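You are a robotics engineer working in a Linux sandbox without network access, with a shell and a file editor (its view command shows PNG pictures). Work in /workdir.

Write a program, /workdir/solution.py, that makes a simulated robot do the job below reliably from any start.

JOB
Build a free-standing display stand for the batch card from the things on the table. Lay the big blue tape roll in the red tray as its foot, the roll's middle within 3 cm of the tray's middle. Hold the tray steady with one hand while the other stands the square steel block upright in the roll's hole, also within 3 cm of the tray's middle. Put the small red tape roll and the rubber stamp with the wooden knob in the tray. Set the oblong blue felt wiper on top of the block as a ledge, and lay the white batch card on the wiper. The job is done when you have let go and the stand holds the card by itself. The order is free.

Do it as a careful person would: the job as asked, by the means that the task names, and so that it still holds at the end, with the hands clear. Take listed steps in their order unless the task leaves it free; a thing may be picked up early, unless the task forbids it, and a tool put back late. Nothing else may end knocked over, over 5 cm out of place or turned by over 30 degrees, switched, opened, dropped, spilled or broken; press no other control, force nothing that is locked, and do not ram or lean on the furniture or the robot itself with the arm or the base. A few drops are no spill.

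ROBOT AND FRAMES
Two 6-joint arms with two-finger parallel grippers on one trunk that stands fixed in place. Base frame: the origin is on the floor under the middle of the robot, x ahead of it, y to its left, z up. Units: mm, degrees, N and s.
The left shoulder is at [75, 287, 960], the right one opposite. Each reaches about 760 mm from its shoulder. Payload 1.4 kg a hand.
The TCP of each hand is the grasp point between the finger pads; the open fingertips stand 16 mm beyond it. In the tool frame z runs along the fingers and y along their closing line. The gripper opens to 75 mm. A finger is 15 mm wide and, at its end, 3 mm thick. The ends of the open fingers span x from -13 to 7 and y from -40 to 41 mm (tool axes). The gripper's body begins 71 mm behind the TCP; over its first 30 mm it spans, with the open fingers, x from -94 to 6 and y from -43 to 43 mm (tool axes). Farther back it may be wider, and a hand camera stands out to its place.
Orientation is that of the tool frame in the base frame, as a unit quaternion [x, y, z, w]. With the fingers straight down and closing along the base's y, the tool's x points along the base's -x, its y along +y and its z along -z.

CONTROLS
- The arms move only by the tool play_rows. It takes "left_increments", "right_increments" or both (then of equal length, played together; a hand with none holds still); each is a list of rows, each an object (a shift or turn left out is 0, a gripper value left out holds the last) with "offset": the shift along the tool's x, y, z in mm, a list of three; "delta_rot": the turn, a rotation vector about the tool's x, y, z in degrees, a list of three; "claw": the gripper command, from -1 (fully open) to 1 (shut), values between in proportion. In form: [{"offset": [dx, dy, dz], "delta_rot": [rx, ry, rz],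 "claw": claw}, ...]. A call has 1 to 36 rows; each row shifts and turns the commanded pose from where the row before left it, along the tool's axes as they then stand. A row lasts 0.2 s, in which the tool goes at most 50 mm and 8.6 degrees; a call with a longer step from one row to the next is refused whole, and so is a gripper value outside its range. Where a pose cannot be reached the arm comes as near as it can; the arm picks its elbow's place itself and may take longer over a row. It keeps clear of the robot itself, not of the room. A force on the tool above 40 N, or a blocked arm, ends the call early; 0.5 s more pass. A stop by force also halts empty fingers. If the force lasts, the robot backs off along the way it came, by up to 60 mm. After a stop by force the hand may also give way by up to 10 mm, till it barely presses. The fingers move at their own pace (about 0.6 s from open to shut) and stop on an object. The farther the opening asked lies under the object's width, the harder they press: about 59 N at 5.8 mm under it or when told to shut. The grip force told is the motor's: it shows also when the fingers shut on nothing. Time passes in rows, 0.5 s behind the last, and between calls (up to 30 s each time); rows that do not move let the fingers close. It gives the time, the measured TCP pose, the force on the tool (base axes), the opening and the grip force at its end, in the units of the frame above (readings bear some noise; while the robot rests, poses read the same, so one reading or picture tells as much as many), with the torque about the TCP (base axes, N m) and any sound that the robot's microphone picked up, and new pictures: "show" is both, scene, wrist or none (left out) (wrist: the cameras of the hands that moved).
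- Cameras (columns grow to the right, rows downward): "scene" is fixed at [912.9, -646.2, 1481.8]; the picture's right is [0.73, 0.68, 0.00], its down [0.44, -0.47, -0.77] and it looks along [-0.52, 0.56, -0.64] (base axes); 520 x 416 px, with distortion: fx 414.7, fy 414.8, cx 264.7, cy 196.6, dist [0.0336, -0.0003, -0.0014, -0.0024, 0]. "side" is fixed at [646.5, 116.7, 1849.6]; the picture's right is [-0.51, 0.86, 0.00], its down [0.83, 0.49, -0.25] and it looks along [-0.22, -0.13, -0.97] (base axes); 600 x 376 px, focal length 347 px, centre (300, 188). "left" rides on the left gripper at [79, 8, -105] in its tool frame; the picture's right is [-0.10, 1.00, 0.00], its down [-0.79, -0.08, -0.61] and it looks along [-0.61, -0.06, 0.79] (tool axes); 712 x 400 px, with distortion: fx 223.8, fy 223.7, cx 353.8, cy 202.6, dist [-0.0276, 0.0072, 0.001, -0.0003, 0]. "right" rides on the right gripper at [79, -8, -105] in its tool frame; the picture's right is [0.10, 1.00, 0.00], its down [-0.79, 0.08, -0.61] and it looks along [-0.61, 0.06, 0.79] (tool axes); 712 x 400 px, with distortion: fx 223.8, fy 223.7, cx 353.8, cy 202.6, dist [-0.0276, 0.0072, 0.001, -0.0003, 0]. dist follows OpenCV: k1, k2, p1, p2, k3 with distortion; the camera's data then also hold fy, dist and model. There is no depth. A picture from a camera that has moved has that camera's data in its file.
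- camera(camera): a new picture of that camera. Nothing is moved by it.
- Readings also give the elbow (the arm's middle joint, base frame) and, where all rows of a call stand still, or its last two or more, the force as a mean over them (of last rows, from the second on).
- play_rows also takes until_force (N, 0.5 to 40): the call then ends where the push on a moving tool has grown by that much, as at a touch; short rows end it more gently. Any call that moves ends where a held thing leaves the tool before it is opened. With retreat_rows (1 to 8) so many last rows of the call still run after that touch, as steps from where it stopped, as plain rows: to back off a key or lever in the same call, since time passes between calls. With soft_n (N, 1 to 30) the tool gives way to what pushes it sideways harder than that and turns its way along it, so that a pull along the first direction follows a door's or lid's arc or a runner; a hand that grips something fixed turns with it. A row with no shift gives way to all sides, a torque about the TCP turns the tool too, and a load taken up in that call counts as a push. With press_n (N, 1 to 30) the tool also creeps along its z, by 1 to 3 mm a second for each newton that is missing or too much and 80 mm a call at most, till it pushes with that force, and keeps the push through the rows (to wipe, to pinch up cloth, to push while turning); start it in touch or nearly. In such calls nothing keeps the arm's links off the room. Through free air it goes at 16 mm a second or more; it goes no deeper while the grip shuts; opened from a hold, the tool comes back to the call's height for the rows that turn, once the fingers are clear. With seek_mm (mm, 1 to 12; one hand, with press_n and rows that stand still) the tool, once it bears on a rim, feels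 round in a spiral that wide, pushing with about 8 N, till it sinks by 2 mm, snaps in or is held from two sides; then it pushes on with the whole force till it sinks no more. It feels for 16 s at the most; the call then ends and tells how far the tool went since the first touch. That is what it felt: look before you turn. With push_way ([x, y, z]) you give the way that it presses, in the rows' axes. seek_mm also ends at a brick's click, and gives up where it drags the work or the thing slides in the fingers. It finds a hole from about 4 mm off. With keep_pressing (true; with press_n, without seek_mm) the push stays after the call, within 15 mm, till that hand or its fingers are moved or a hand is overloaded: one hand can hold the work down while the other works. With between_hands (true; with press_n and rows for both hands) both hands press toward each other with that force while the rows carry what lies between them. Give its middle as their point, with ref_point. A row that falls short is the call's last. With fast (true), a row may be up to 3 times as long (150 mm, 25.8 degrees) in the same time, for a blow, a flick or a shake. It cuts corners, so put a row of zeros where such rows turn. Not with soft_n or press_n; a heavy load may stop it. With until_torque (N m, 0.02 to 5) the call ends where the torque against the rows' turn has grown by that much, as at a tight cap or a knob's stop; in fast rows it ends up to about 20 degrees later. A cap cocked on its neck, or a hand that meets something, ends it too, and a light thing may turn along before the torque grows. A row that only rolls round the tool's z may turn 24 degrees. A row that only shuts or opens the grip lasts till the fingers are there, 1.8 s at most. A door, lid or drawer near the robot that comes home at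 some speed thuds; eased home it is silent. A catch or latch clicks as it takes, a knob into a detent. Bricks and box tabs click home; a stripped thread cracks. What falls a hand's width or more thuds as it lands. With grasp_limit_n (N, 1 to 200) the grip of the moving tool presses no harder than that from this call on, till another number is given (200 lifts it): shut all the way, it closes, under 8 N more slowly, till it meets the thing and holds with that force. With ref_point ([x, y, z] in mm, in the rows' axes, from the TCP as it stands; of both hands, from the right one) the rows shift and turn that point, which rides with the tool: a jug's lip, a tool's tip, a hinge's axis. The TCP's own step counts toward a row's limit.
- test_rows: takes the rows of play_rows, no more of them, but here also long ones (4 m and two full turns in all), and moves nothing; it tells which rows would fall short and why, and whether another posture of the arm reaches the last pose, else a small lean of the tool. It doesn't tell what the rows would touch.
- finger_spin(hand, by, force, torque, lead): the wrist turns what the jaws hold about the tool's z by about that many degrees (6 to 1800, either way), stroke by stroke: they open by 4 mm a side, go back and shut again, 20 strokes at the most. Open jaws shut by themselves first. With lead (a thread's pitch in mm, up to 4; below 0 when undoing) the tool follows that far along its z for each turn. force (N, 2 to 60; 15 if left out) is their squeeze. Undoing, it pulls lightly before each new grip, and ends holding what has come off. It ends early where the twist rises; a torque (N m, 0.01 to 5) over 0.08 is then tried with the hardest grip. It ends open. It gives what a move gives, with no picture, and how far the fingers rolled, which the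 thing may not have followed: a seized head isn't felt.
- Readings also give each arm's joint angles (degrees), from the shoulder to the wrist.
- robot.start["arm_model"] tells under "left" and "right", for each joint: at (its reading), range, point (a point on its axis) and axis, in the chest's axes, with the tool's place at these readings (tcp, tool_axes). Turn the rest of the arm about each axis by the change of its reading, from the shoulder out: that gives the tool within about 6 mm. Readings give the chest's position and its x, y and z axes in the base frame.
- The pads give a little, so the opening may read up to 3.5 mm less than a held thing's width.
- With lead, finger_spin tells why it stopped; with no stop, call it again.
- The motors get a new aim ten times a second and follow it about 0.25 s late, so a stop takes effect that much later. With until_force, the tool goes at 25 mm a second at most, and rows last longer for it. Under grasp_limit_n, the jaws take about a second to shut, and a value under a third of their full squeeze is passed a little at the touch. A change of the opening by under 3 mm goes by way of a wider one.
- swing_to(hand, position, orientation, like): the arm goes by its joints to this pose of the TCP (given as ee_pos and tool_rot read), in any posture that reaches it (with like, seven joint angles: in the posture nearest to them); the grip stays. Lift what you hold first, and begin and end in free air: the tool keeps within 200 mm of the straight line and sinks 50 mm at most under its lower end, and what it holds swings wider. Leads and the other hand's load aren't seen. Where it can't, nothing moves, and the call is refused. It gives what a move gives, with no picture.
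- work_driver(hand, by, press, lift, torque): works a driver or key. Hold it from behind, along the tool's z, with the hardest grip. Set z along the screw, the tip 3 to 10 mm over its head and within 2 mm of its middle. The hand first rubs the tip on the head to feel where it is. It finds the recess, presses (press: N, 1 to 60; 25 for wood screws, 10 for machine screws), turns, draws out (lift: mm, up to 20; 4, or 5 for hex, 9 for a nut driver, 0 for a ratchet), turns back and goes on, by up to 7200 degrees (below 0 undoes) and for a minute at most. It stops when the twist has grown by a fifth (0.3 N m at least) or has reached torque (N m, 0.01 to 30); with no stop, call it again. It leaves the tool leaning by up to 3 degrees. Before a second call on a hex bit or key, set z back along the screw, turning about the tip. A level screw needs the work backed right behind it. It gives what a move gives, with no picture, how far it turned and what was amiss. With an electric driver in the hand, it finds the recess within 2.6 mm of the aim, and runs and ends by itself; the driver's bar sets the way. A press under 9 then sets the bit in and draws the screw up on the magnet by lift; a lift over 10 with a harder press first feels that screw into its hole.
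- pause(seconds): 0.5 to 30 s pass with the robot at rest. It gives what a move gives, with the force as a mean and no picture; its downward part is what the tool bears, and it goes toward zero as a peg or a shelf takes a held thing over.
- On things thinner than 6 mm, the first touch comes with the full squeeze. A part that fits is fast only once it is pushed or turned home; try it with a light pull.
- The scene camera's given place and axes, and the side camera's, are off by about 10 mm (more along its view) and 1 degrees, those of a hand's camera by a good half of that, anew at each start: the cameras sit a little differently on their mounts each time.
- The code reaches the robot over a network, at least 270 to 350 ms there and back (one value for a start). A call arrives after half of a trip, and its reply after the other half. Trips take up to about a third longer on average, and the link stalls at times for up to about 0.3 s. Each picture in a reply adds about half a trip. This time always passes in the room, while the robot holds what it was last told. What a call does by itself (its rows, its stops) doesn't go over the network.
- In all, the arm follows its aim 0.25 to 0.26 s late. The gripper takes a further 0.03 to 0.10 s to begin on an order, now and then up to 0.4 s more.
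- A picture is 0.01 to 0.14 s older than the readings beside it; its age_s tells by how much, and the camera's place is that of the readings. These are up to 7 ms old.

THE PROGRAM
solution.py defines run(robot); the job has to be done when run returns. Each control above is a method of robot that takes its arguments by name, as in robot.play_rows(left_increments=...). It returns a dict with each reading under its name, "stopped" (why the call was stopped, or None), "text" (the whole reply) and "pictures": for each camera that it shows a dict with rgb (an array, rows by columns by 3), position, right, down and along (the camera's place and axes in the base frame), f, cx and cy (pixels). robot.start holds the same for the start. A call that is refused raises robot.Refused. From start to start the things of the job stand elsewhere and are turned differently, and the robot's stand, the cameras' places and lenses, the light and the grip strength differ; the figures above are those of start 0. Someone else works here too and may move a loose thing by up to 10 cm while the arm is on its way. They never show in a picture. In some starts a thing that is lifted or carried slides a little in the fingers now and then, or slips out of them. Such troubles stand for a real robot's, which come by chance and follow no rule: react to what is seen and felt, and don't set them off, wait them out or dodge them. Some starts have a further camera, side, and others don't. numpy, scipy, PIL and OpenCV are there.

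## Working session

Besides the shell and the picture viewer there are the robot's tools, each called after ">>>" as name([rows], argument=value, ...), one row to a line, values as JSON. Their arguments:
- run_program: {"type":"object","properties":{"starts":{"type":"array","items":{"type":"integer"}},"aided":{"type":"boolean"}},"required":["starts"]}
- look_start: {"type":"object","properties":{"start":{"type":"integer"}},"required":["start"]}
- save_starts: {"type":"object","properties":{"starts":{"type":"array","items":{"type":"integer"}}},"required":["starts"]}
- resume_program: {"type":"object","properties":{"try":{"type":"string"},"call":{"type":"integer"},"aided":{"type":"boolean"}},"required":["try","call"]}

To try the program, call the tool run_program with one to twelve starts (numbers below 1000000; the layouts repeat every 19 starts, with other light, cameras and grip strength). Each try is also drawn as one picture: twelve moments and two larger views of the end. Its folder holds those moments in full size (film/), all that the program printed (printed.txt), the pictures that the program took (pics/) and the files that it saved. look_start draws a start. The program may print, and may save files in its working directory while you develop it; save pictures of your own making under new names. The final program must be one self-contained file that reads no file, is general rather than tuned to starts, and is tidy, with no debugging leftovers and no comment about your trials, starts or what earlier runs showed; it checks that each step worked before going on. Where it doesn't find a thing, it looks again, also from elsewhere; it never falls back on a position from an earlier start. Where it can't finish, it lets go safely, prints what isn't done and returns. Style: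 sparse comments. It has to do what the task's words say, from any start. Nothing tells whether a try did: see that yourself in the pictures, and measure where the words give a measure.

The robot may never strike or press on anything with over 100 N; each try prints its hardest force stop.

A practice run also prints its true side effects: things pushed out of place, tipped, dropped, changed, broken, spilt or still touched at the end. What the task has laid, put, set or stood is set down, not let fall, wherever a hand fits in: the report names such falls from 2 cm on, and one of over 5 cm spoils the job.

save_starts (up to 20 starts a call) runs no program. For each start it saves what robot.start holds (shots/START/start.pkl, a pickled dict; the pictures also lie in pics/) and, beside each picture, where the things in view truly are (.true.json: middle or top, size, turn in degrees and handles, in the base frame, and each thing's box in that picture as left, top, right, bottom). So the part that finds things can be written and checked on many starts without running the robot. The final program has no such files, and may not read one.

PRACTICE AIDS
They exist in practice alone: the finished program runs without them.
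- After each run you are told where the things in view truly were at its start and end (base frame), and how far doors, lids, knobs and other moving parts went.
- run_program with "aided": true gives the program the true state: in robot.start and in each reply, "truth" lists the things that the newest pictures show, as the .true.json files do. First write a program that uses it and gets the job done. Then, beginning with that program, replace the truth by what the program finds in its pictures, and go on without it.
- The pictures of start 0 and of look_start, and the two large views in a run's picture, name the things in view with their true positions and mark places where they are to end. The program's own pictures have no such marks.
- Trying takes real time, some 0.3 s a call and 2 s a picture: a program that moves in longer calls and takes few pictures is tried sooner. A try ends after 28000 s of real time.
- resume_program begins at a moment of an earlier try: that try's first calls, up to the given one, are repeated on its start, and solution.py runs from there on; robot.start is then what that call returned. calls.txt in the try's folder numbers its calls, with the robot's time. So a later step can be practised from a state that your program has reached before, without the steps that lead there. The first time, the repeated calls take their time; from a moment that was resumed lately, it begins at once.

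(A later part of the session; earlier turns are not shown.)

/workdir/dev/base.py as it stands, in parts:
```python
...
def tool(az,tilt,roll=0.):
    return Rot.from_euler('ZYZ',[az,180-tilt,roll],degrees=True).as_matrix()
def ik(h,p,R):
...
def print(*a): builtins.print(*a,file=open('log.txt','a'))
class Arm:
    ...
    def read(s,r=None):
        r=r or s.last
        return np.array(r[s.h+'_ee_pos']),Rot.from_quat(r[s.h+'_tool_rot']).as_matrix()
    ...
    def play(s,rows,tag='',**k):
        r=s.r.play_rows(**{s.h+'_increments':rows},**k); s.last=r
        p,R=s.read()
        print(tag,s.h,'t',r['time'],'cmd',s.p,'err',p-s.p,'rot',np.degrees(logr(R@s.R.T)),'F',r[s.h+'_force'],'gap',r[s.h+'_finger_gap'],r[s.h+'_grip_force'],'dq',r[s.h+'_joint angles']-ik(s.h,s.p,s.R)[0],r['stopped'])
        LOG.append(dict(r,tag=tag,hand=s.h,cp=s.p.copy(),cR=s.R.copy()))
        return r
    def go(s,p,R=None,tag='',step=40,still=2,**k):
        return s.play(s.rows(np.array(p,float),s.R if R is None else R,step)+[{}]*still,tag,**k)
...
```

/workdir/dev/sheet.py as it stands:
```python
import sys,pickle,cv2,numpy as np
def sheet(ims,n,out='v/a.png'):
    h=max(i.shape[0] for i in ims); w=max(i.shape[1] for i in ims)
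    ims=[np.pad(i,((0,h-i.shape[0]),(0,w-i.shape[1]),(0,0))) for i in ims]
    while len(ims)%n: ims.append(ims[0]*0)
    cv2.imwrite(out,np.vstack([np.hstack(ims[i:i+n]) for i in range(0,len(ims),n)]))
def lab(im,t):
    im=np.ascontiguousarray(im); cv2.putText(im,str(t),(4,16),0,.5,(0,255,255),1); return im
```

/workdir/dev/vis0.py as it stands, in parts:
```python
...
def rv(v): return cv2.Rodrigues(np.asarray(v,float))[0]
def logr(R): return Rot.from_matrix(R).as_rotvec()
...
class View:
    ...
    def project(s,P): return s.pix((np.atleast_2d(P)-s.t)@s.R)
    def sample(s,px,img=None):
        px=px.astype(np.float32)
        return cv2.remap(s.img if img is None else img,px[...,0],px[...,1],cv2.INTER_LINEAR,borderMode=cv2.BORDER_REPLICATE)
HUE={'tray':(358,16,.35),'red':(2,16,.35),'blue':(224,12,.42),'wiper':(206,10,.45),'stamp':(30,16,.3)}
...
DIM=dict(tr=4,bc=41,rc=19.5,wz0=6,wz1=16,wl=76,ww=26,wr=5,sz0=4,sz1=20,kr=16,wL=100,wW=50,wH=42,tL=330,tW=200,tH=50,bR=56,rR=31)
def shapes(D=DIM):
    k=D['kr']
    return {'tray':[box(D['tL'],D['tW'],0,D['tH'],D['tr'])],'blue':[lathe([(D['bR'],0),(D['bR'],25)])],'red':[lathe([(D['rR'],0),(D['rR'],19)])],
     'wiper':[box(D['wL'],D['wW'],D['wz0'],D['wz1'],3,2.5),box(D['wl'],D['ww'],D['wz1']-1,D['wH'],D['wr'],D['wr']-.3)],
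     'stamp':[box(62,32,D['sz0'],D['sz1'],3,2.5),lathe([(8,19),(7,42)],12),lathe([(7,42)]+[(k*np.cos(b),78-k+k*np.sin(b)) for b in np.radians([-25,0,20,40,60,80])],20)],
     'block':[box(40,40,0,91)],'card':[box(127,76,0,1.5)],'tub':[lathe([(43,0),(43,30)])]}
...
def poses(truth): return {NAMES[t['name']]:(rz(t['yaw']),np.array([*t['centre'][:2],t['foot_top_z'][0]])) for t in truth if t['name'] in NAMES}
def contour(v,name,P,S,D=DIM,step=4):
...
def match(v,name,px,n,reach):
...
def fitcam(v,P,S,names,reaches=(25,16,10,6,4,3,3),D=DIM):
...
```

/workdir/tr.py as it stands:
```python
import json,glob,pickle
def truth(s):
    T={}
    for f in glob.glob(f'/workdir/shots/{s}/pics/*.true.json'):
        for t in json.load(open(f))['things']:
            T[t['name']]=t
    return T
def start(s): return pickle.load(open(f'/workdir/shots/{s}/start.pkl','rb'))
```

View /workdir/v/a.png

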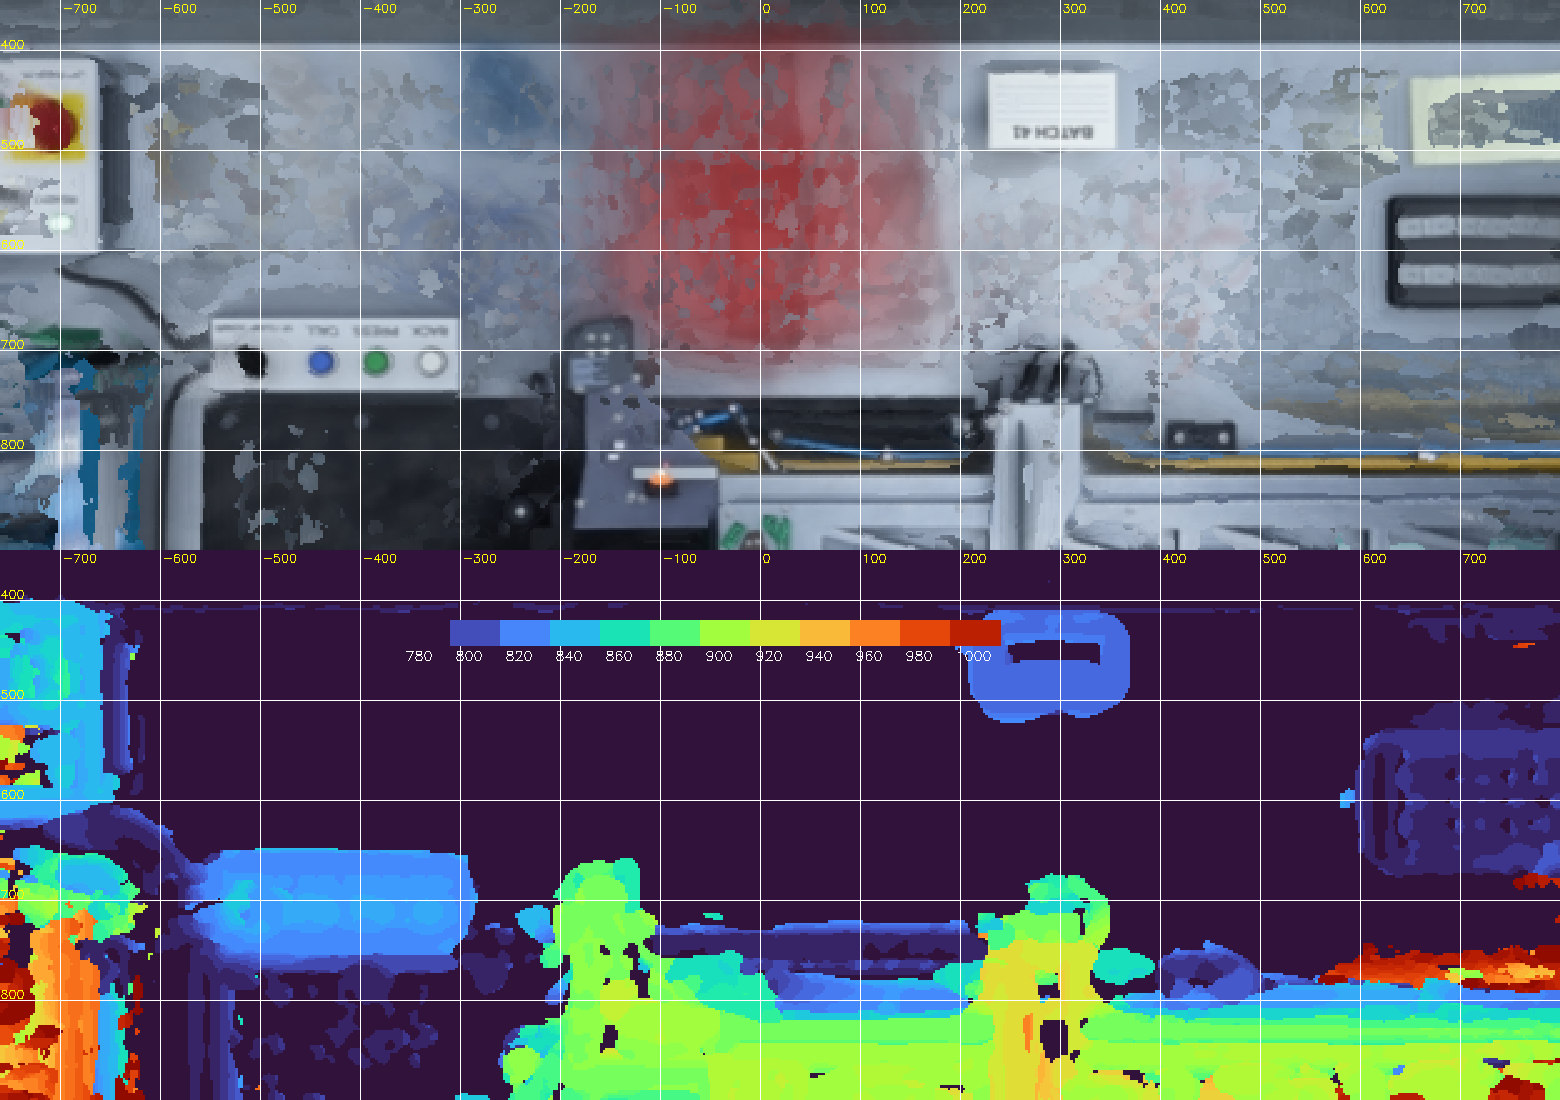

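```bash
cd /workdir && cat > dev/dims.py <<'E'
import sys,pickle; sys.path.insert(0,'dev'); sys.path.insert(0,'.')
from vis0 import *
V=[]
for s in range(6):
    d=f'runs/004_start{s}'; L=pickle.load(open(d+'/log.pkl','rb')); P=poses(L[0]['truth'])
    for o in pickle.load(open(d+'/cams.pkl','rb')):
        if o['n']<200: continue
        v=View(L[o['i']]['pictures'][o['c']]); v.R,v.t=o['R'],o['t']; V.append((v,P))
D=dict(DIM,wl=72,ww=24)
def cost(name,D,VV):
    S=shapes(D); c=[]
    for v,P in VV:
        X,px,n=contour(v,name,{name:P[name]},S,D,2)
        if len(X)<10: continue
        d,ok=match(v,name,px,n,3); c.append(np.where(ok,np.minimum(d*d,2.5),2.5))
    return np.concatenate(c).mean()
for it in range(2):
  for name,keys in dict(wiper=['wl','ww','wr','wz0','wz1','wL','wW','wH'],stamp=['kr','sz0','sz1'],blue=['bc','bR'],red=['rc','rR'],tray=['tr','tL','tW','tH']).items():
    VV=sorted([a for a in V if len(contour(a[0],name,a[1],shapes(D))[0])>20 and a[0].project(a[1][name][1])[0,1]<170],key=lambda a:np.linalg.norm(a[0].t-a[1][name][1]))[:24]
    c0=cost(name,D,VV)
    for st in(2,1,.5):
        for k in keys:
            for sg in(1,-1):
                while 1:
                    D2=dict(D); D2[k]+=sg*st
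                    if D2[k]<1: break
                    c=cost(name,D2,VV)
                    if c<c0: D,c0=D2,c
                    else: break
    print(name,round(c0,2),{k:D[k] for k in keys})
  S=shapes(D)
  for v,P in V: fitcam(v,P,S,['tray','blue','red','wiper','stamp','block','card'],(4,3),D)
E
python3 dev/dims.py; python3 -c "
import sys; sys.path.insert(0,'dev')
from sheet import *
ims=[]
L=pickle.load(open('runs/004_start0/log.pkl','rb'))
m=np.mean([r['pictures']['left']['rgb'] for r in L if 'left' in (r.get('pictures') or {})],0)
L=pickle.load(open('runs/003_start0/log.pkl','rb'))
P={(r['hand'],r['tag']):r['pictures'][r['hand']]['rgb'] for r in L[1:] if r.get('pictures')}
for a in (m,P['left','shut']):
    a=cv2.resize((255*(a[150:370,160:580,::-1]/255.)**.6).astype(np.uint8),None,fx=3,fy=3,interpolation=cv2.INTER_CUBIC)
    for x in range(200,580,50): cv2.putText(a,str(x),((x-160)*3+1,12),0,.4,(0,255,255)); cv2.line(a,((x-160)*3+1,0),((x-160)*3+1,20),(0,255,255))
    for y in range(200,370,50): cv2.putText(a,str(y),(0,(y-150)*3+1),0,.4,(0,255,255)); cv2.line(a,(0,(y-150)*3+1),(30,(y-150)*3+1),(0,255,255))
    ims.append(a)
sheet(ims,1)
"
```

```text
wiper 0.89 {'wl': 78, 'ww': 24.5, 'wr': 4.5, 'wz0': 9.5, 'wz1': 14.5, 'wL': 100, 'wW': 50, 'wH': 42}
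stamp 1.02 {'kr': 16, 'sz0': 8, 'sz1': 17}
blue 0.16 {'bc': 41, 'bR': 56}
red 0.27 {'rc': 20.5, 'rR': 31}
tray 0.49 {'tr': 4.5, 'tL': 330, 'tW': 199.5, 'tH': 49.5}
wiper 0.63 {'wl': 78, 'ww': 24.0, 'wr': 4.5, 'wz0': 10.0, 'wz1': 14.0, 'wL': 100, 'wW': 50, 'wH': 42}
stamp 0.92 {'kr': 16, 'sz0': 7, 'sz1': 17}
blue 0.12 {'bc': 41, 'bR': 56}
red 0.21 {'rc': 20.5, 'rR': 31}
tray 0.43 {'tr': 5.5, 'tL': 330, 'tW': 199.0, 'tH': 49.5}
```

View /workdir/v/a.png

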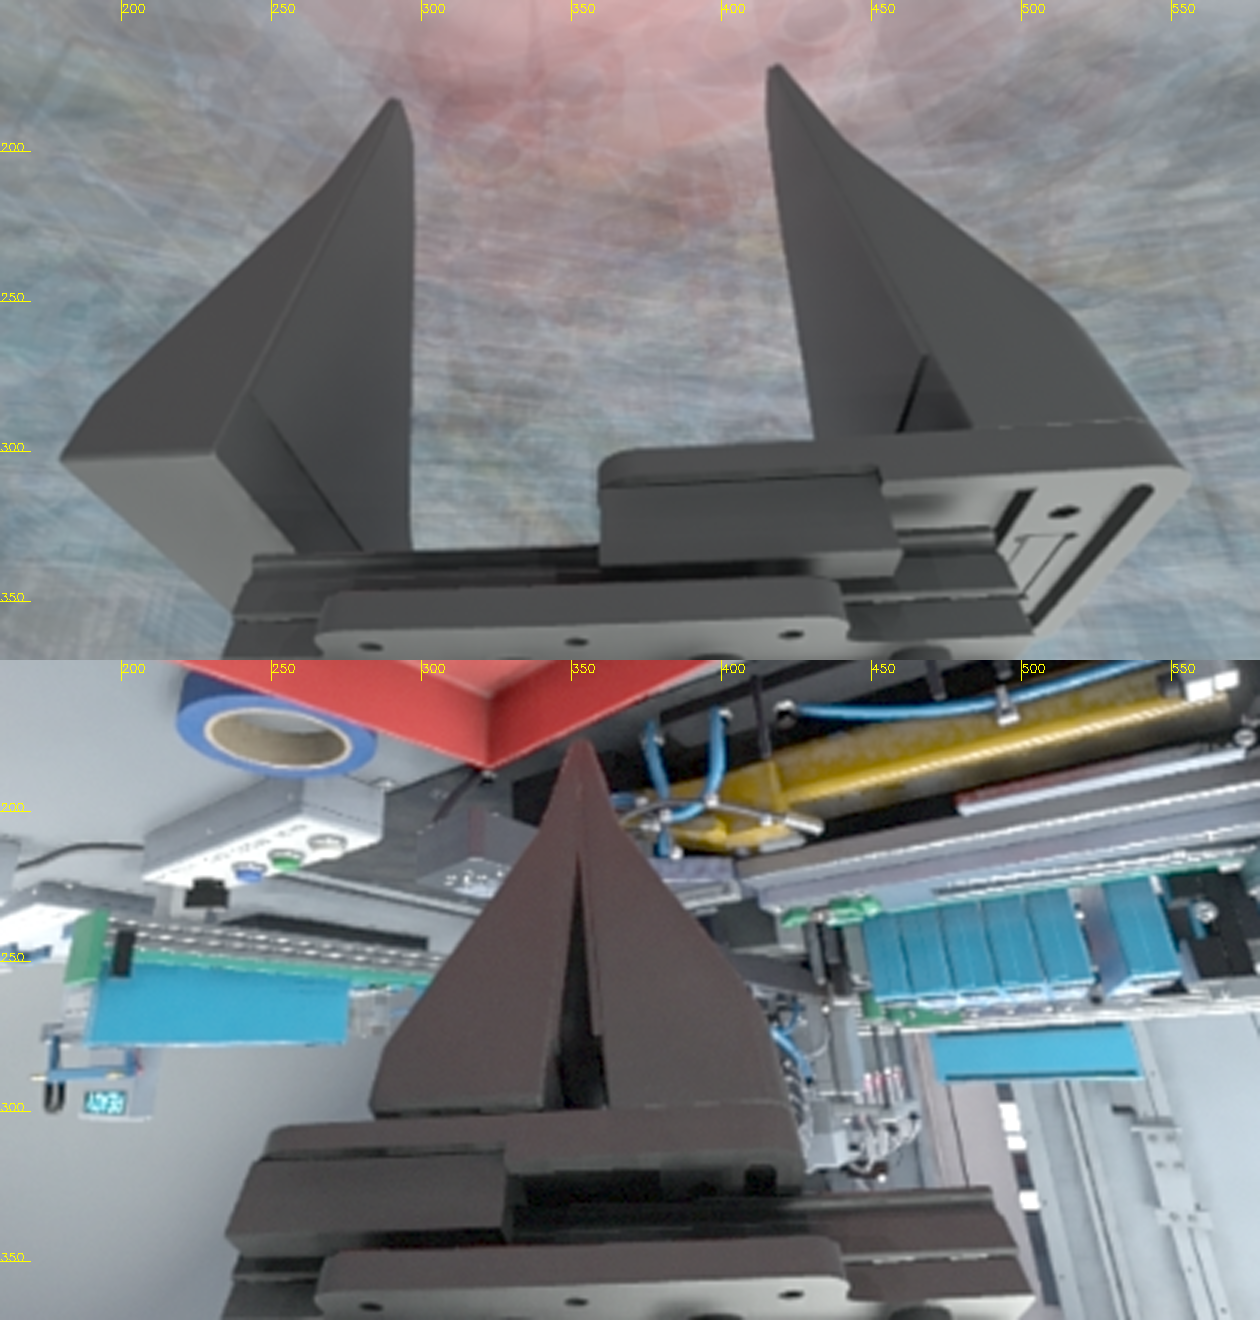

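```bash
cd /workdir && cat > dev/fing.py <<'E'
import sys,pickle; sys.path.insert(0,'dev'); sys.path.insert(0,'.')
from vis0 import *
from tr import *
from scipy.sparse import lil_matrix
np.set_printoptions(precision=2)
def tv(d,h):
    v=View(d['pictures'][h]); R=Rot.from_quat(d[h+'_tool_rot']).as_matrix(); v.R0=v.R=R.T@v.R; v.t0=v.t=R.T@(v.t-d[h+'_ee_pos']); v.s=1 if h=='left' else -1; return v
V=[tv(start(s),h) for s in range(38) for h in('left','right')]
for k in(0,1): print('nominal',np.mean([v.t for v in V[k::2]],0),np.std([v.t for v in V[k::2]],0),np.degrees(np.mean([logr(v.R) for v in V[k::2]],0)),np.degrees(np.std([logr(v.R) for v in V[k::2]],0)))
v=V[0]
def tri(a,b,s): 
    return least_squares(lambda X:np.r_[v.project(X)[0]-a,v.project(X-[0,37.4*s,0])[0]-b],[0,40.*s,0]).x
def onp(a,ax,val): return least_squares(lambda X:np.r_[v.project(X)[0]-a,X[ax]-val],[0,0.,0]).x
A=[tri((180,302.5),(282.5,301),-1),tri((192,283),(287,282),-1),tri((267,211),(342,206),-1),tri((289.7,182.5),(350.5,176.8),-1),onp((292.7,182.3),1,-37.5),onp((296.7,197),1,-37.5),onp((296,325),1,-39.5)]
B=[tri((554.5,305),(428,317),1),tri((513,253),(408,260),1),tri((441.5,197),(364.5,204),1),tri((419.7,171),(356,176),1),onp((416.3,171.3),1,37.5),onp((414.8,184),1,37.5),onp((430,288),1,39.3)]
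P=np.array([A,B]); print(P)
U=[np.linspace(.15,.85,n) for n in(5,12,7,2,4,12)]
def pts(P,s):
    X=[];T=[]
    for f,sg in zip(P,(1,-1)):
        for i,u in enumerate(U): X.append(f[i]+(f[i+1]-f[i])*u[:,None]); T.append(np.tile((f[i+1]-f[i])*sg*s,(len(u),1)))
    return np.concatenate(X)*[1,s,1],np.concatenate(T)*[1,s,1]
def m(v,P,reach):
    X,T=pts(P,v.s); px=v.project(X); d=v.project(X+T*1e-3)-px; n=d[:,::-1]*[1,-1]; n/=np.linalg.norm(n,axis=1)[:,None]
    u=np.arange(-reach-3,reach+3.01,.5); prof=v.sample(px[:,None]+n[:,None]*u[None,:,None]); 
    lum=prof@[.4,.4,.2]; g=lum[:,7:-5]-lum[:,5:-7]; uu=u[6:-6]; sc=np.sqrt(np.maximum(g,0))*(prof[:,:-12].max(2)<75)*np.exp(-.5*(uu/reach)**2)
    sc[:,1:-1]*=(g[:,1:-1]>=g[:,2:])&(g[:,1:-1]>g[:,:-2])
    k=np.clip(sc.argmax(1),1,len(uu)-2); i=np.arange(len(k)); a,b,c=g[i,k-1],g[i,k],g[i,k+1]
    return px+n*(uu[k]+np.clip(.25*(c-a)/(2*b-a-c+1e-6),-.3,.3))[:,None],n*(sc[i,k]>2.5)[:,None]
def res(v,x,P,c=.5):
    v.R=rv(np.radians(x[:3]))@v.R0; v.t=v.t0+x[3:]; r=((v.project(pts(P,v.s)[0])-v.Q)*v.N).sum(1)
    return np.r_[np.sign(r)*np.sqrt(np.log1p((r/c)**2)),x[:3]/.4,x[3:]/3]
for v in V: v.x=np.zeros(6)
P0=P.copy()
for it in range(5):
    for v in V:
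        for reach in ((14,9,5,3) if it==0 else (3,)):
            v.Q,v.N=m(v,P,reach); v.x=least_squares(lambda x:res(v,x,P,max(.5,reach/5)),v.x,max_nfev=8).x; res(v,v.x,P)
    print(np.mean([v.x for v in V[::2]],0),np.mean([v.x for v in V[1::2]],0),np.std([v.x for v in V],0),np.median([np.median(abs(res(v,v.x,P))) for v in V]))
    sig=np.ones(P.shape)*3; sig[:,4:6,1]=.1; sig[:,3:5,2]=.1; P0[:,3:5,2]=16
    H=np.diag(1/sig.ravel()**2); g=H@(P-P0).ravel()
    for v in V:
        r=res(v,v.x,P); Jx=np.array([(res(v,v.x+e*1e-3,P)-r)*1e3 for e in np.eye(6)]).T; Jp=np.array([(res(v,v.x,P+e.reshape(P.shape)*1e-3)-r)*1e3 for e in np.eye(P.size)]).T; res(v,v.x,P)
        M=np.eye(len(r))-Jx@np.linalg.pinv(Jx); H+=Jp.T@M@Jp; g+=Jp.T@M@r
    P=P-np.linalg.solve(H,g).reshape(P.shape)
    for v in V: v.x=least_squares(lambda x:res(v,x,P,2),v.x,max_nfev=8).x; res(v,v.x,P)
print(P.round(1).tolist()); print([v.x.round(1).tolist() for v in V[:12]])
E
python3 dev/fing.py
```

```text
nominal [  79.32    7.76 -104.81] [0.52 0.24 0.4 ] [-28.44 -31.38  91.74] [0.08 0.08 0.07]
nominal [  79.18   -7.75 -104.49] [0.42 0.42 0.34] [-30.55 -27.74  81.05] [0.07 0.06 0.05]
[[[  9.34 -61.06 -65.07]
  [  8.82 -61.51 -57.2 ]
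  [ 12.64 -41.98 -20.18]
  [  9.59 -38.46  10.74]
  [  8.   -37.5   13.02]
  [ -2.7  -37.5   12.04]
  [-53.75 -39.5  -45.61]]

 [[  9.22  60.73 -72.46]
  [ 11.35  58.2  -53.5 ]
  [ 11.25  43.7  -18.13]
  [ 10.53  39.73   9.63]
  [ 11.02  37.5    8.62]
  [  1.51  37.5    9.69]
  [-39.55  39.3  -35.09]]]
[-0.13  0.48 -0.09  0.52  0.52 -4.47] [ 0.03  0.35  0.06  1.9   0.12 -4.45] [0.28 0.27 0.22 4.27 2.59 5.08] 0.5679207279324809
[ 0.05 -0.07  0.07 -0.01  0.64  1.15] [-0.17 -0.04 -0.1   1.46 -0.06  0.66] [0.29 0.34 0.25 4.35 2.69 4.91] 0.2860070508790227
[-0.05  0.02 -0.03 -0.1   0.35  0.6 ] [-0.06  0.03 -0.01  1.41  0.24  0.04] [0.29 0.35 0.22 4.31 2.63 4.96] 0.1981600459939205
[-0.05  0.02 -0.01 -0.03  0.38  0.52] [-0.05  0.02 -0.01  1.51  0.23 -0.02] [0.28 0.34 0.22 4.34 2.68 4.96] 0.19362698514182433
[-0.05  0.03 -0.02 -0.04  0.39  0.48] [-0.07  0.02 -0.    1.5   0.22 -0.02] [0.29 0.33 0.22 4.35 2.69 4.96] 0.19770561885918214
[[[9.6, -60.7, -66.1], [10.4, -59.8, -55.2], [9.5, -43.5, -13.7], [7.5, -40.1, 16.0], [6.7, -37.5, 16.0], [-6.9, -37.5, 14.3], [-53.6, -39.0, -45.6]], [[7.8, 60.6, -73.4], [9.3, 59.6, -50.8], [9.3, 44.1, -13.8], [7.5, 40.1, 16.0], [6.7, 37.5, 16.0], [-7.7, 37.4, 12.9], [-41.5, 38.4, -33.6]]]
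[[0.1, 0.1, 0.0, -1.4, -0.3, 2.7], [0.0, -0.2, 0.3, 0.7, -6.7, -4.9], [-0.2, 0.0, -0.0, 2.7, 1.9, -2.3], [0.3, 0.0, -0.2, 6.6, -1.9, -2.0], [-0.2, -0.1, 0.2, 1.4, -2.2, -0.0], [0.1, 0.3, -0.1, 9.0, -0.5, -2.3], [0.1, 0.1, -0.0, 3.7, -1.1, -6.3], [-0.3, 0.2, -0.1, 6.4, 1.9, -3.5], [0.1, 0.0, -0.3, -3.7, 3.3, 7.4], [-0.3, 0.1, 0.1, 4.3, 0.6, -0.8], [-0.1, -0.2, 0.1, 7.1, 2.0, -9.3], [0.1, 0.2, -0.1, -1.5, 1.5, 14.4]]
```

```bash
cd /workdir && python3 - <<'E'
exec(open('dev/base.py').read()); from builtins import print
np.set_printoptions(precision=2)
A=[]
for s in range(6):
    L=pickle.load(open(f'runs/004_start{s}/log.pkl','rb'))
    for h in('left','right'):
        rs=[r for r in L[1:] if r['hand']==h]; E=[];D=[];Q=[];N=[]
        for a,b in zip(rs,rs[1:]):
            q=ik(h,b['cp'],b['cR'])[0]; u=.85; qa=ik(h,a['cp']+(b['cp']-a['cp'])*u,a['cR']@rv(logr(a['cR'].T@b['cR'])*u))[0]
            E.append(q-b[h+'_joint angles']); D.append(q-qa); Q.append(q)
            N.append(ik(h,np.array(b[h+'_ee_pos']),Rot.from_quat(b[h+'_tool_rot']).as_matrix())[0]-b[h+'_joint angles'])
        E=np.delete(E,2,1);D=np.delete(D,2,1); f=[];b=[];r=[]
        for j in range(6):
            k=abs(D[:,j])>.5; M=np.c_[np.sign(D[k,j]),np.ones(k.sum())]; x=np.linalg.lstsq(M,E[k,j])[0]; f.append(x[0]); b.append(x[1]); r.append((M@x-E[k,j]).std())
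        print(s,h,'f',np.array(f),'b',np.array(b),'r',np.array(r))
        A+=[(round(q[1]),round(d[1],1),round(e[1],2)) for q,d,e in zip(Q,D,E)]
print(np.mean(N,0),np.std(N,0))
A=np.array(A)
for lo in range(-10,50,10):
    k=(A[:,0]>=lo)&(A[:,0]<lo+10); print(lo,A[k&(A[:,1]>.5),2].mean().round(2),A[k&(A[:,1]<-.5),2].mean().round(2))
E
cat dev/base.py > solution.py; cat >> solution.py <<'E'
def main(robot):
    A=Arm(robot,'left')
    print(robot.test_rows(left_increments=[{'offset':[0,0,1]}]))
    print(robot.test_rows(left_increments=[{'offset':[-900,0,0]}]))
    for p,R in (([450,300,1000],tool(0,30)),([500,200,950],tool(-40,70,-90)),([505,200,950],tool(-40,70,-90))):
        A.p=np.array(p,float); A.R=R
        r=robot.swing_to(hand='left',position=p,orientation=Rot.from_matrix(R).as_quat().tolist()); print(r['text'][:120],r['stopped'])
        A.play([{}]*2,'rest')
        A.go(A.p+[20,0,0],None,'f'); A.go(A.p-[20,0,0],None,'b')
    A.go([560,330,950],tool(5,35),'g',still=0)
    for i in range(3): A.play([{}],'rest')
    for d in [-2]*8+[2]*12: A.go(A.p+[0,0,d],None,'z',still=0)
    print(robot.camera(camera='side').keys())
E
```

```text
0 left f [0.14 0.7  0.48 0.33 0.27 0.37] b [ 0.08 -0.05  0.09 -0.25  0.07 -0.06] r [0.09 0.23 0.37 0.34 0.11 0.09]
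0 right f [0.13 0.55 0.44 0.31 0.34 0.37] b [ 0.04 -0.05 -0.07 -0.01  0.06 -0.03] r [0.06 0.15 0.29 0.29 0.12 0.18]
1 left f [0.14 0.65 0.53 0.38 0.25 0.33] b [ 0.05 -0.03 -0.31  0.19  0.05  0.08] r [0.12 0.3  0.4  0.33 0.14 0.19]
1 right f [0.08 0.7  0.4  0.33 0.34 0.35] b [ 0.08  0.06 -0.28  0.13  0.05  0.06] r [0.16 0.2  0.39 0.3  0.17 0.17]
2 left f [ 0.17  0.52  0.24 -0.13  0.29  0.25] b [ 0.02 -0.21  0.54 -0.34  0.12 -0.17] r [0.24 0.42 0.9  0.48 0.18 0.21]
2 right f [0.11 0.48 0.46 0.46 0.29 0.39] b [ 0.04  0.11 -0.36  0.08  0.11  0.07] r [0.21 0.29 0.53 0.34 0.16 0.26]
3 left f [0.09 0.64 0.48 0.47 0.32 0.33] b [-0.01  0.3  -0.61  0.28 -0.15 -0.14] r [0.13 0.31 0.48 0.37 0.13 0.18]
3 right f [0.19 0.59 0.52 0.22 0.36 0.31] b [-0.01  0.05 -0.2   0.18 -0.11  0.05] r [0.13 0.19 0.18 0.2  0.15 0.13]
4 left f [0.16 0.59 0.43 0.44 0.28 0.4 ] b [-0.06 -0.01 -0.19  0.1  -0.06 -0.09] r [0.07 0.41 0.57 0.34 0.14 0.16]
4 right f [0.07 0.48 0.49 0.29 0.3  0.27] b [ 0.03  0.17 -0.36  0.11  0.04  0.07] r [0.13 0.22 0.24 0.22 0.19 0.12]
5 left f [0.12 0.56 0.36 0.01 0.21 0.35] b [ 0.11 -0.05  0.16 -0.16 -0.05 -0.09] r [0.11 0.31 0.59 0.39 0.13 0.11]
5 right f [0.19 0.54 0.27 0.25 0.34 0.29] b [ 0.02  0.03 -0.2   0.03  0.1   0.01] r [0.16 0.15 0.32 0.22 0.16 0.17]
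[-0.   -0.    0.    0.   -0.   -0.01  0.04] [0.04 0.07 0.   0.1  0.08 0.07 0.05]
-10 0.29 -0.44
0 0.47 -0.48
10 0.55 -0.56
20 0.49 -0.76
30 0.66 nan
40 0.77 -0.35<stdin>:20: RuntimeWarning: Mean of empty slice.
numpy/_core/_methods.py:144: RuntimeWarning: invalid value encountered in scalar divide
  ret = ret.dtype.type(ret / rcount)
```

>>> run_program(starts=[0], aided=true)

```text
start 0: the program ran to its end; ended at 45 s after 39 calls; force stops 0; side effects: none; picture: runs/006_start0/film.png
truly, at the start (base frame, mm): masking tape middle [611.0, -241.0, 792.0], turned -179.0 degrees; reject tray middle [560.0, 13.0, 805.0], turned -82.0 degrees; height gauge block middle [588.0, 223.0, 825.0], turned 178.0 degrees; insulating tape middle [644.0, 359.0, 789.0], turned -70.0 degrees; rubber stamp middle [483.0, -458.0, 819.0], turned -151.0 degrees; felt wiper middle [423.0, -301.0, 801.0], turned -92.0 degrees; batch card middle [460.0, 290.0, 811.0], turned -90.0 degrees; main switch middle [475.0, -707.0, 852.0], turned to 0.0 degrees (shut -90.0, open 0.0); thermal paste tub middle [460.0, 290.0, 795.0], turned -90.0 degrees; feed start button middle [450.0, -780.0, 847.0], slid to -0.0 (shut 0.0, open 5.0); feed stop button middle [450.0, -840.0, 847.0], slid to -0.0 (shut 0.0, open 5.0)
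truly, at the end (base frame, mm): masking tape middle [611.0, -241.0, 792.0], turned -179.0 degrees; reject tray middle [560.0, 13.0, 805.0], turned -82.0 degrees; height gauge block middle [588.0, 223.0, 825.0], turned 178.0 degrees; insulating tape middle [644.0, 359.0, 789.0], turned -70.0 degrees; rubber stamp middle [483.0, -458.0, 819.0], turned -151.0 degrees; felt wiper middle [423.0, -301.0, 801.0], turned -92.0 degrees; batch card middle [460.0, 290.0, 811.0], turned -90.0 degrees; thermal paste tub middle [460.0, 290.0, 795.0], turned -90.0 degrees; main switch middle [475.0, -707.0, 852.0], turned to 0.0 degrees (shut -90.0, open 0.0); busbar middle [575.0, 663.0, 787.0], turned -87.0 degrees; busbar middle [623.0, 663.0, 787.0], turned -91.0 degrees; stack pusher middle [938.0, 251.0, 899.0], slid to 0.0 (shut 90.0, open -500.0); feed start button middle [450.0, -780.0, 847.0], slid to -0.0 (shut 0.0, open 5.0); busbar middle [575.0, 719.0, 787.0], turned -93.0 degrees; busbar tray middle [600.0, 720.0, 790.0], turned -90.0 degrees; busbar middle [623.0, 719.0, 787.0], turned -94.0 degrees
truly, parts that move: main switch turns from -90 (shut) to 0 (open) degrees: 0 at the start, 0 to 0 on the way, 0 at the end; feed start button slides from 0 (shut) to 5 (open) mm: -0 at the start, -0 to -0 on the way, -0 at the end; feed stop button slides from 0 (shut) to 5 (open) mm: -0 at the start, -0 to -0 on the way, -0 at the end; stack pusher slides from 90 (shut) to -500 (open) mm: 0 at the start, 0 to 0 on the way, 0 at the end
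```

```bash
cd /workdir && sed 's/  */ /g; s/ left t / /; s/F \[.*dq/dq/' runs/006_start0/log.txt | cut -c1-500
```

```text
{'stopped': None, 'text': 'every row is in reach', 'every row is in reach': '', 'truth': [{'name': 'masking tape', 'centre': [611.0, -241.0, 792.0], 'size': [112.0, 112.0, 25.0], 'yaw': -179.0, 'tilt': 0, 'foot_top_z': [780.0, 805.0]}, {'name': 'reject tray', 'centre': [560.0, 13.0, 805.0], 'size': [330.0, 200.0, 50.0], 'yaw': -82.0, 'tilt': 0, 'foot_top_z': [780.0, 830.0]}, {'name': 'height gauge block', 'centre': [588.0, 223.0, 825.0], 'size': [40.0, 40.0, 91.0], 'yaw': 178.0, 'tilt': 0, 'foot
{'stopped': None, 'text': 'left hand would fall short: row 1 (row 1: joint 4 at its end (1 is at the shoulder); short by 848.0 mm and 0.0 degrees; no clear posture reaches the last pose from here)', 'left hand would fall short': 'row 1 (row 1: joint 4 at its end (1 is at the shoulder); short by 848.0 mm and 0.0 degrees; no clear posture reaches the last pose from here)', 'truth': [{'name': 'masking tape', 'centre': [611.0, -241.0, 792.0], 'size': [112.0, 112.0, 25.0], 'yaw': -179.0, 'tilt': 0, '
time: 2.0
left_ee_pos: [451.7, 299.4, 997.0]
left_tool_rot: [-0.003, 0.967, 0.0, 0.254]
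left_force: [4.2, -0.4, 1.1]
lef None
rest 3.3 cmd [ 450. 300. 1000.] err [ 0.8 0.3 -2.6] rot [0. 0.5 0.4] dq [ 0. 0.7 0. -0.3 0.2 0.1 0.3] None
f 4.8 cmd [ 470. 300. 1000.] err [-1.4 0.4 0.7] rot [ 0. -0.4 0.4] dq [ 0. -0.8 0. 0.9 -0.5 0.1 0.2] None
b 6.3 cmd [ 450. 300. 1000.] err [ 1.5 0.3 -4.1] rot [0. 0.5 0.4] dq [ 0. 0.8 0. -0.2 -0.1 0.1 0.2] None
time: 7.8
left_ee_pos: [502.7, 200.0, 955.2]
left_tool_rot: [-0.342, 0.742, -0.519, 0.251]
left_force: [-1.5, -1.2, 3.3] None
rest 9.1 cmd [500. 200. 950.] err [ 2.4 -0.1 4.9] rot [ 0.6 -0.9 0.2] dq [ 0.2 -0.5 0. -0.6 0.3 0.5 -0.4] None
f 10.6 cmd [520. 200. 950.] err [-1.8 0.2 0.8] rot [ 0.4 -0.6 0.1] dq [-0. -0.5 0. 0.7 -0.5 0.2 -0.4] None
b 12.0 cmd [500. 200. 950.] err [ 1.1 -0.4 -5.4] rot [0.3 0.8 0.2] dq [ 0.2 0.8 0. -0.4 0.4 0.5 -0.3] None
time: 13.1
left_ee_pos: [502.2, 199.2, 945.8]
left_tool_rot: [-0.348, 0.745, -0.516, 0.24]
left_force: [-2.8, 0.2, 0.9]
 None
rest 14.4 cmd [505. 200. 950.] err [-2.6 -0.4 -4. ] rot [0.3 0.5 0. ] dq [ 0.1 -0.1 0. 0.7 0.1 0.4 -0.3] None
f 15.8 cmd [525. 200. 950.] err [-1.2 1. 2.5] rot [ 0.4 -0.9 0.1] dq [-0.1 -0.7 0. 0.6 -0.5 0.1 -0.4] None
b 17.2 cmd [505. 200. 950.] err [ 1.3 0.2 -5.9] rot [0.3 0.8 0.2] dq [ 0.1 0.9 0. -0.3 0.4 0.4 -0.3] None
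g 20.1 cmd [560. 330. 950.] err [-0.3 1. 2.9] rot [-0.5 -0.4 0.5] dq [-0.3 -0.4 0. 0.1 -0.1 -0.3 0.4] None
rest 21.1 cmd [560. 330. 950.] err [-0.2 0.5 2.9] rot [-0.5 -0.4 0.4] dq [-0.2 -0.4 0. 0.1 -0.1 -0.3 0.4] None
rest 22.2 cmd [560. 330. 950.] err [-0.2 0.5 2.9] rot [-0.5 -0.4 0.4] dq [-0.2 -0.4 0. 0.1 -0.1 -0.3 0.4] None
rest 23.2 cmd [560. 330. 950.] err [-0.1 0.5 2.9] rot [-0.5 -0.4 0.4] dq [-0.2 -0.4 0. 0.1 -0.1 -0.3 0.4] None
z 24.2 cmd [560. 330. 948.] err [-0.1 0.6 4.8] rot [-0.5 -0.4 0.4] dq [-0.2 -0.5 0. -0.3 0.3 -0.3 0.4] None
z 25.2 cmd [560. 330. 946.] err [0.3 0.3 7.1] rot [-0.5 -0.6 0.4] dq [-0.2 -0.5 0. -0.7 0.6 -0.3 0.4] None
z 26.3 cmd [560. 330. 944.] err [-0.1 0.4 6.5] rot [-0.5 -0.3 0.4] dq [-0.2 -0.4 0. -0.7 0.9 -0.3 0.4] None
z 27.4 cmd [560. 330. 942.] err [0.1 0.5 7.6] rot [-0.5 -0.4 0.4] dq [-0.2 -0.5 0. -0.8 0.9 -0.3 0.4] None
z 28.5 cmd [560. 330. 940.] err [0.3 0.4 8. ] rot [-0.5 -0.6 0.4] dq [-0.2 -0.5 0. -0.8 0.8 -0.3 0.4] None
z 29.5 cmd [560. 330. 938.] err [0.5 0.1 7.3] rot [-0.5 -0.4 0.4] dq [-0.2 -0.5 0. -0.8 0.9 -0.3 0.4] None
z 30.6 cmd [560. 330. 936.] err [0.3 0.6 8.6] rot [-0.5 -0.6 0.4] dq [-0.2 -0.6 0. -0.9 1. -0.3 0.4] None
z 31.6 cmd [560. 330. 934.] err [0.2 0.4 7.5] rot [-0.5 -0.3 0.4] dq [-0.2 -0.5 0. -0.9 1. -0.3 0.4] None
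z 32.7 cmd [560. 330. 936.] err [0.2 0.4 5.5] rot [-0.5 -0.3 0.4] dq [-0.2 -0.5 0. -0.5 0.6 -0.3 0.4] None
z 33.7 cmd [560. 330. 938.] err [0.2 0.5 3.6] rot [-0.5 -0.3 0.4] dq [-0.2 -0.4 0. -0.2 0.2 -0.3 0.4] None
z 34.7 cmd [560. 330. 940.] err [-0.1 0.5 1.5] rot [-0.5 -0.2 0.4] dq [-0.2 -0.2 0. 0.2 -0.2 -0.3 0.4] None
z 35.8 cmd [560. 330. 942.] err [-0.9 0.3 -0.4] rot [-0.5 -0.1 0.4] dq [-0.2 -0.2 0. 0.5 -0.3 -0.3 0.4] None
z 36.9 cmd [560. 330. 944.] err [-1. 0.2 -0.4] rot [-0.5 -0.1 0.4] dq [-0.2 -0.2 0. 0.4 -0.2 -0.2 0.4] None
z 37.9 cmd [560. 330. 946.] err [-0.9 0.2 -1. ] rot [-0.5 0. 0.3] dq [-0.2 -0.2 0. 0.4 -0.2 -0.3 0.3] None
z 38.9 cmd [560. 330. 948.] err [ 0.1 -0.1 0.3] rot [-0.3 -0.1 0.3] dq [-0.1 -0.2 0. 0.1 -0.2 -0.2 0.4] None
z 40.0 cmd [560. 330. 950.] err [-0.8 0.1 -1.2] rot [-0.5 0. 0.3] dq [-0.2 -0. 0. 0.3 -0.1 -0.3 0.3] None
z 41.0 cmd [560. 330. 952.] err [-0.5 0.6 -1.7] rot [-0.5 0. 0.3] dq [-0.2 0. 0. 0.3 -0.3 -0.3 0.3] None
z 42.0 cmd [560. 330. 954.] err [-1.1 0. -3.1] rot [-0.5 0.3 0.3] dq [-0.1 0. 0. 0.6 -0.3 -0.2 0.3] None
z 43.0 cmd [560. 330. 956.] err [ 0. 0.4 -1. ] rot [-0.3 -0.1 0.3] dq [-0.2 0.1 0. 0.2 -0.2 -0.3 0.3] None
z 44.1 cmd [560. 330. 958.] err [-0.5 0.3 -2.9] rot [-0.5 0.1 0.3] dq [-0.2 0.1 0. 0.5 -0.4 -0.3 0.3] None
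dict_keys(['stopped', 'text', 'taken', 'truth', 'pictures'])
```

```bash
cd /workdir && cat > dev/col.py <<'E'
import sys,pickle; sys.path.insert(0,'dev'); sys.path.insert(0,'.')
from vis0 import *
from tr import *
D=dict(DIM,wl=78,ww=24,wz0=9,wz1=14,sz0=6,sz1=17,rc=20.5); S=shapes(D); V=[]
for s in range(38):
    P=poses(truth(s).values()); d=start(s)
    for c in('scene','side'):
        v=View(d['pictures'][c]); fitcam(v,P,S,['tray','blue','red','wiper','stamp'],D=D); V.append((v,P))
for s in range(6):
    d=f'runs/004_start{s}'; L=pickle.load(open(d+'/log.pkl','rb')); P=poses(L[0]['truth'])
    for o in pickle.load(open(d+'/cams.pkl','rb'))[::2]:
        if o['n']<200: continue
        v=View(L[o['i']]['pictures'][o['c']]); v.R,v.t=o['R'],o['t']; V.append((v,P))
A={}; G=[]
for v,P in V:
    im=v.img[::4,::4].reshape(-1,3); k=(im.min(1)>50)&(im.max(1)<240)&(im.min(1)>.55*im.max(1)); g=np.median(im[k]/im[k].mean(1,keepdims=True),0); G.append(g)
    for m in list(HUE)+['card']:
        X,px,n=contour(v,m,P,S,D)
        if v.rgb.shape[1]==712: k=px[:,1]<165; px,n=px[k],n[k]
        if len(px)<8: continue
        for sg,t in((-1,'in'),(1,'out')):
            for wb in(0,1):
                c=v.sample((px+sg*2*n)[None])/(g if wb else 1); h=cv2.cvtColor(c.astype(np.float32)/255,cv2.COLOR_RGB2HSV)[0]
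                if m in('tray','red'): h[:,0]=(h[:,0]+180)%360-180
                A.setdefault((m,t,wb),[]).append(h)
np.set_printoptions(precision=2); print(np.percentile(G,[0,50,100],0))
for k,a in A.items():
    med=np.array([np.median(x,0) for x in a]); a=np.concatenate(a)
    print(k,'H',np.percentile(a[:,0],[5,50,95]).round(),np.percentile(med[:,0],[1,99]).round(),'S',np.percentile(a[:,1],[5,50,90]),np.percentile(med[:,1],[1,99]),'V',np.percentile(a[:,2],[3,50,95]))
E
python3 dev/col.py
```

```text
[[0.78 0.96 1.02]
 [0.89 0.99 1.12]
 [0.96 1.02 1.21]]
('tray', 'in', 0) H [-31.  -5.  -0.] [-24.   0.] S [0.33 0.64 0.82] [0.42 0.82] V [0.14 0.36 0.66]
('tray', 'in', 1) H [-8. -1.  2.] [-6.  1.] S [0.38 0.69 0.84] [0.47 0.84] V [0.16 0.4  0.74]
('tray', 'out', 0) H [-151. -134.  -26.] [-148.  -37.] S [0.05 0.16 0.27] [0.07 0.28] V [0.11 0.46 0.98]
('tray', 'out', 1) H [-122.  -11.   30.] [-93.  25.] S [0.03 0.08 0.2 ] [0.03 0.21] V [0.11 0.43 0.99]
('red', 'in', 0) H [-22.  -3.   3.] [-14.   2.] S [0.3  0.51 0.6 ] [0.29 0.62] V [0.19 0.63 0.79]
('red', 'in', 1) H [-7.  3.  6.] [0. 6.] S [0.4  0.59 0.67] [0.44 0.7 ] V [0.21 0.71 0.88]
('red', 'out', 0) H [-157. -118.   39.] [-159.   30.] S [0.02 0.14 0.31] [0.02 0.44] V [0.13 0.68 1.  ]
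('red', 'out', 1) H [-62.  24.  35.] [-9. 34.] S [0.02 0.17 0.45] [0.05 0.53] V [0.15 0.68 1.07]
('blue', 'in', 0) H [219. 222. 224.] [219. 225.] S [0.46 0.6  0.72] [0.46 0.75] V [0.2  0.53 0.68]
('blue', 'in', 1) H [219. 222. 226.] [219. 225.] S [0.37 0.49 0.64] [0.37 0.66] V [0.18 0.48 0.61]
('blue', 'out', 0) H [ 34. 214. 225.] [203. 225.] S [0.04 0.2  0.31] [0.08 0.35] V [0.23 0.48 0.84]
('blue', 'out', 1) H [ 16. 220. 324.] [ 26. 247.] S [0.02 0.07 0.34] [0.04 0.17] V [0.25 0.45 0.79]
('wiper', 'in', 0) H [208. 211. 215.] [208. 214.] S [0.46 0.61 0.7 ] [0.46 0.68] V [0.32 0.51 0.7 ]
('wiper', 'in', 1) H [205. 207. 211.] [205. 210.] S [0.33 0.49 0.6 ] [0.37 0.59] V [0.29 0.46 0.62]
('wiper', 'out', 0) H [197. 213. 219.] [195. 222.] S [0.08 0.23 0.51] [0.08 0.34] V [0.29 0.56 0.98]
('wiper', 'out', 1) H [ 21. 210. 334.] [ 35. 319.] S [0.01 0.04 0.38] [0.01 0.19] V [0.26 0.5  0.94]
('stamp', 'in', 0) H [ 25.  31. 204.] [26. 42.] S [0.1  0.37 0.48] [0.18 0.47] V [0.22 0.43 0.64]
('stamp', 'in', 1) H [25. 28. 30.] [25. 29.] S [0.19 0.51 0.58] [0.34 0.55] V [0.24 0.48 0.72]
('stamp', 'out', 0) H [ 28. 213. 225.] [ 33. 223.] S [0.05 0.2  0.37] [0.04 0.31] V [0.26 0.55 0.95]
('stamp', 'out', 1) H [  8.  30. 347.] [ 24. 308.] S [0.01 0.04 0.51] [0.02 0.25] V [0.25 0.54 0.94]
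('card', 'in', 0) H [  4. 200. 300.] [  4. 328.] S [0.   0.04 0.13] [0.   0.15] V [0.8  0.96 1.  ]
('card', 'in', 1) H [24. 31. 36.] [17. 36.] S [0.11 0.16 0.21] [0.11 0.25] V [0.81 1.02 1.13]
('card', 'out', 0) H [180. 214. 226.] [170. 225.] S [0.02 0.18 0.27] [0.   0.31] V [0.26 0.64 1.  ]
('card', 'out', 1) H [  8.  43. 345.] [ 16. 325.] S [0.01 0.04 0.13] [0.01 0.22] V [0.24 0.58 1.08]
```

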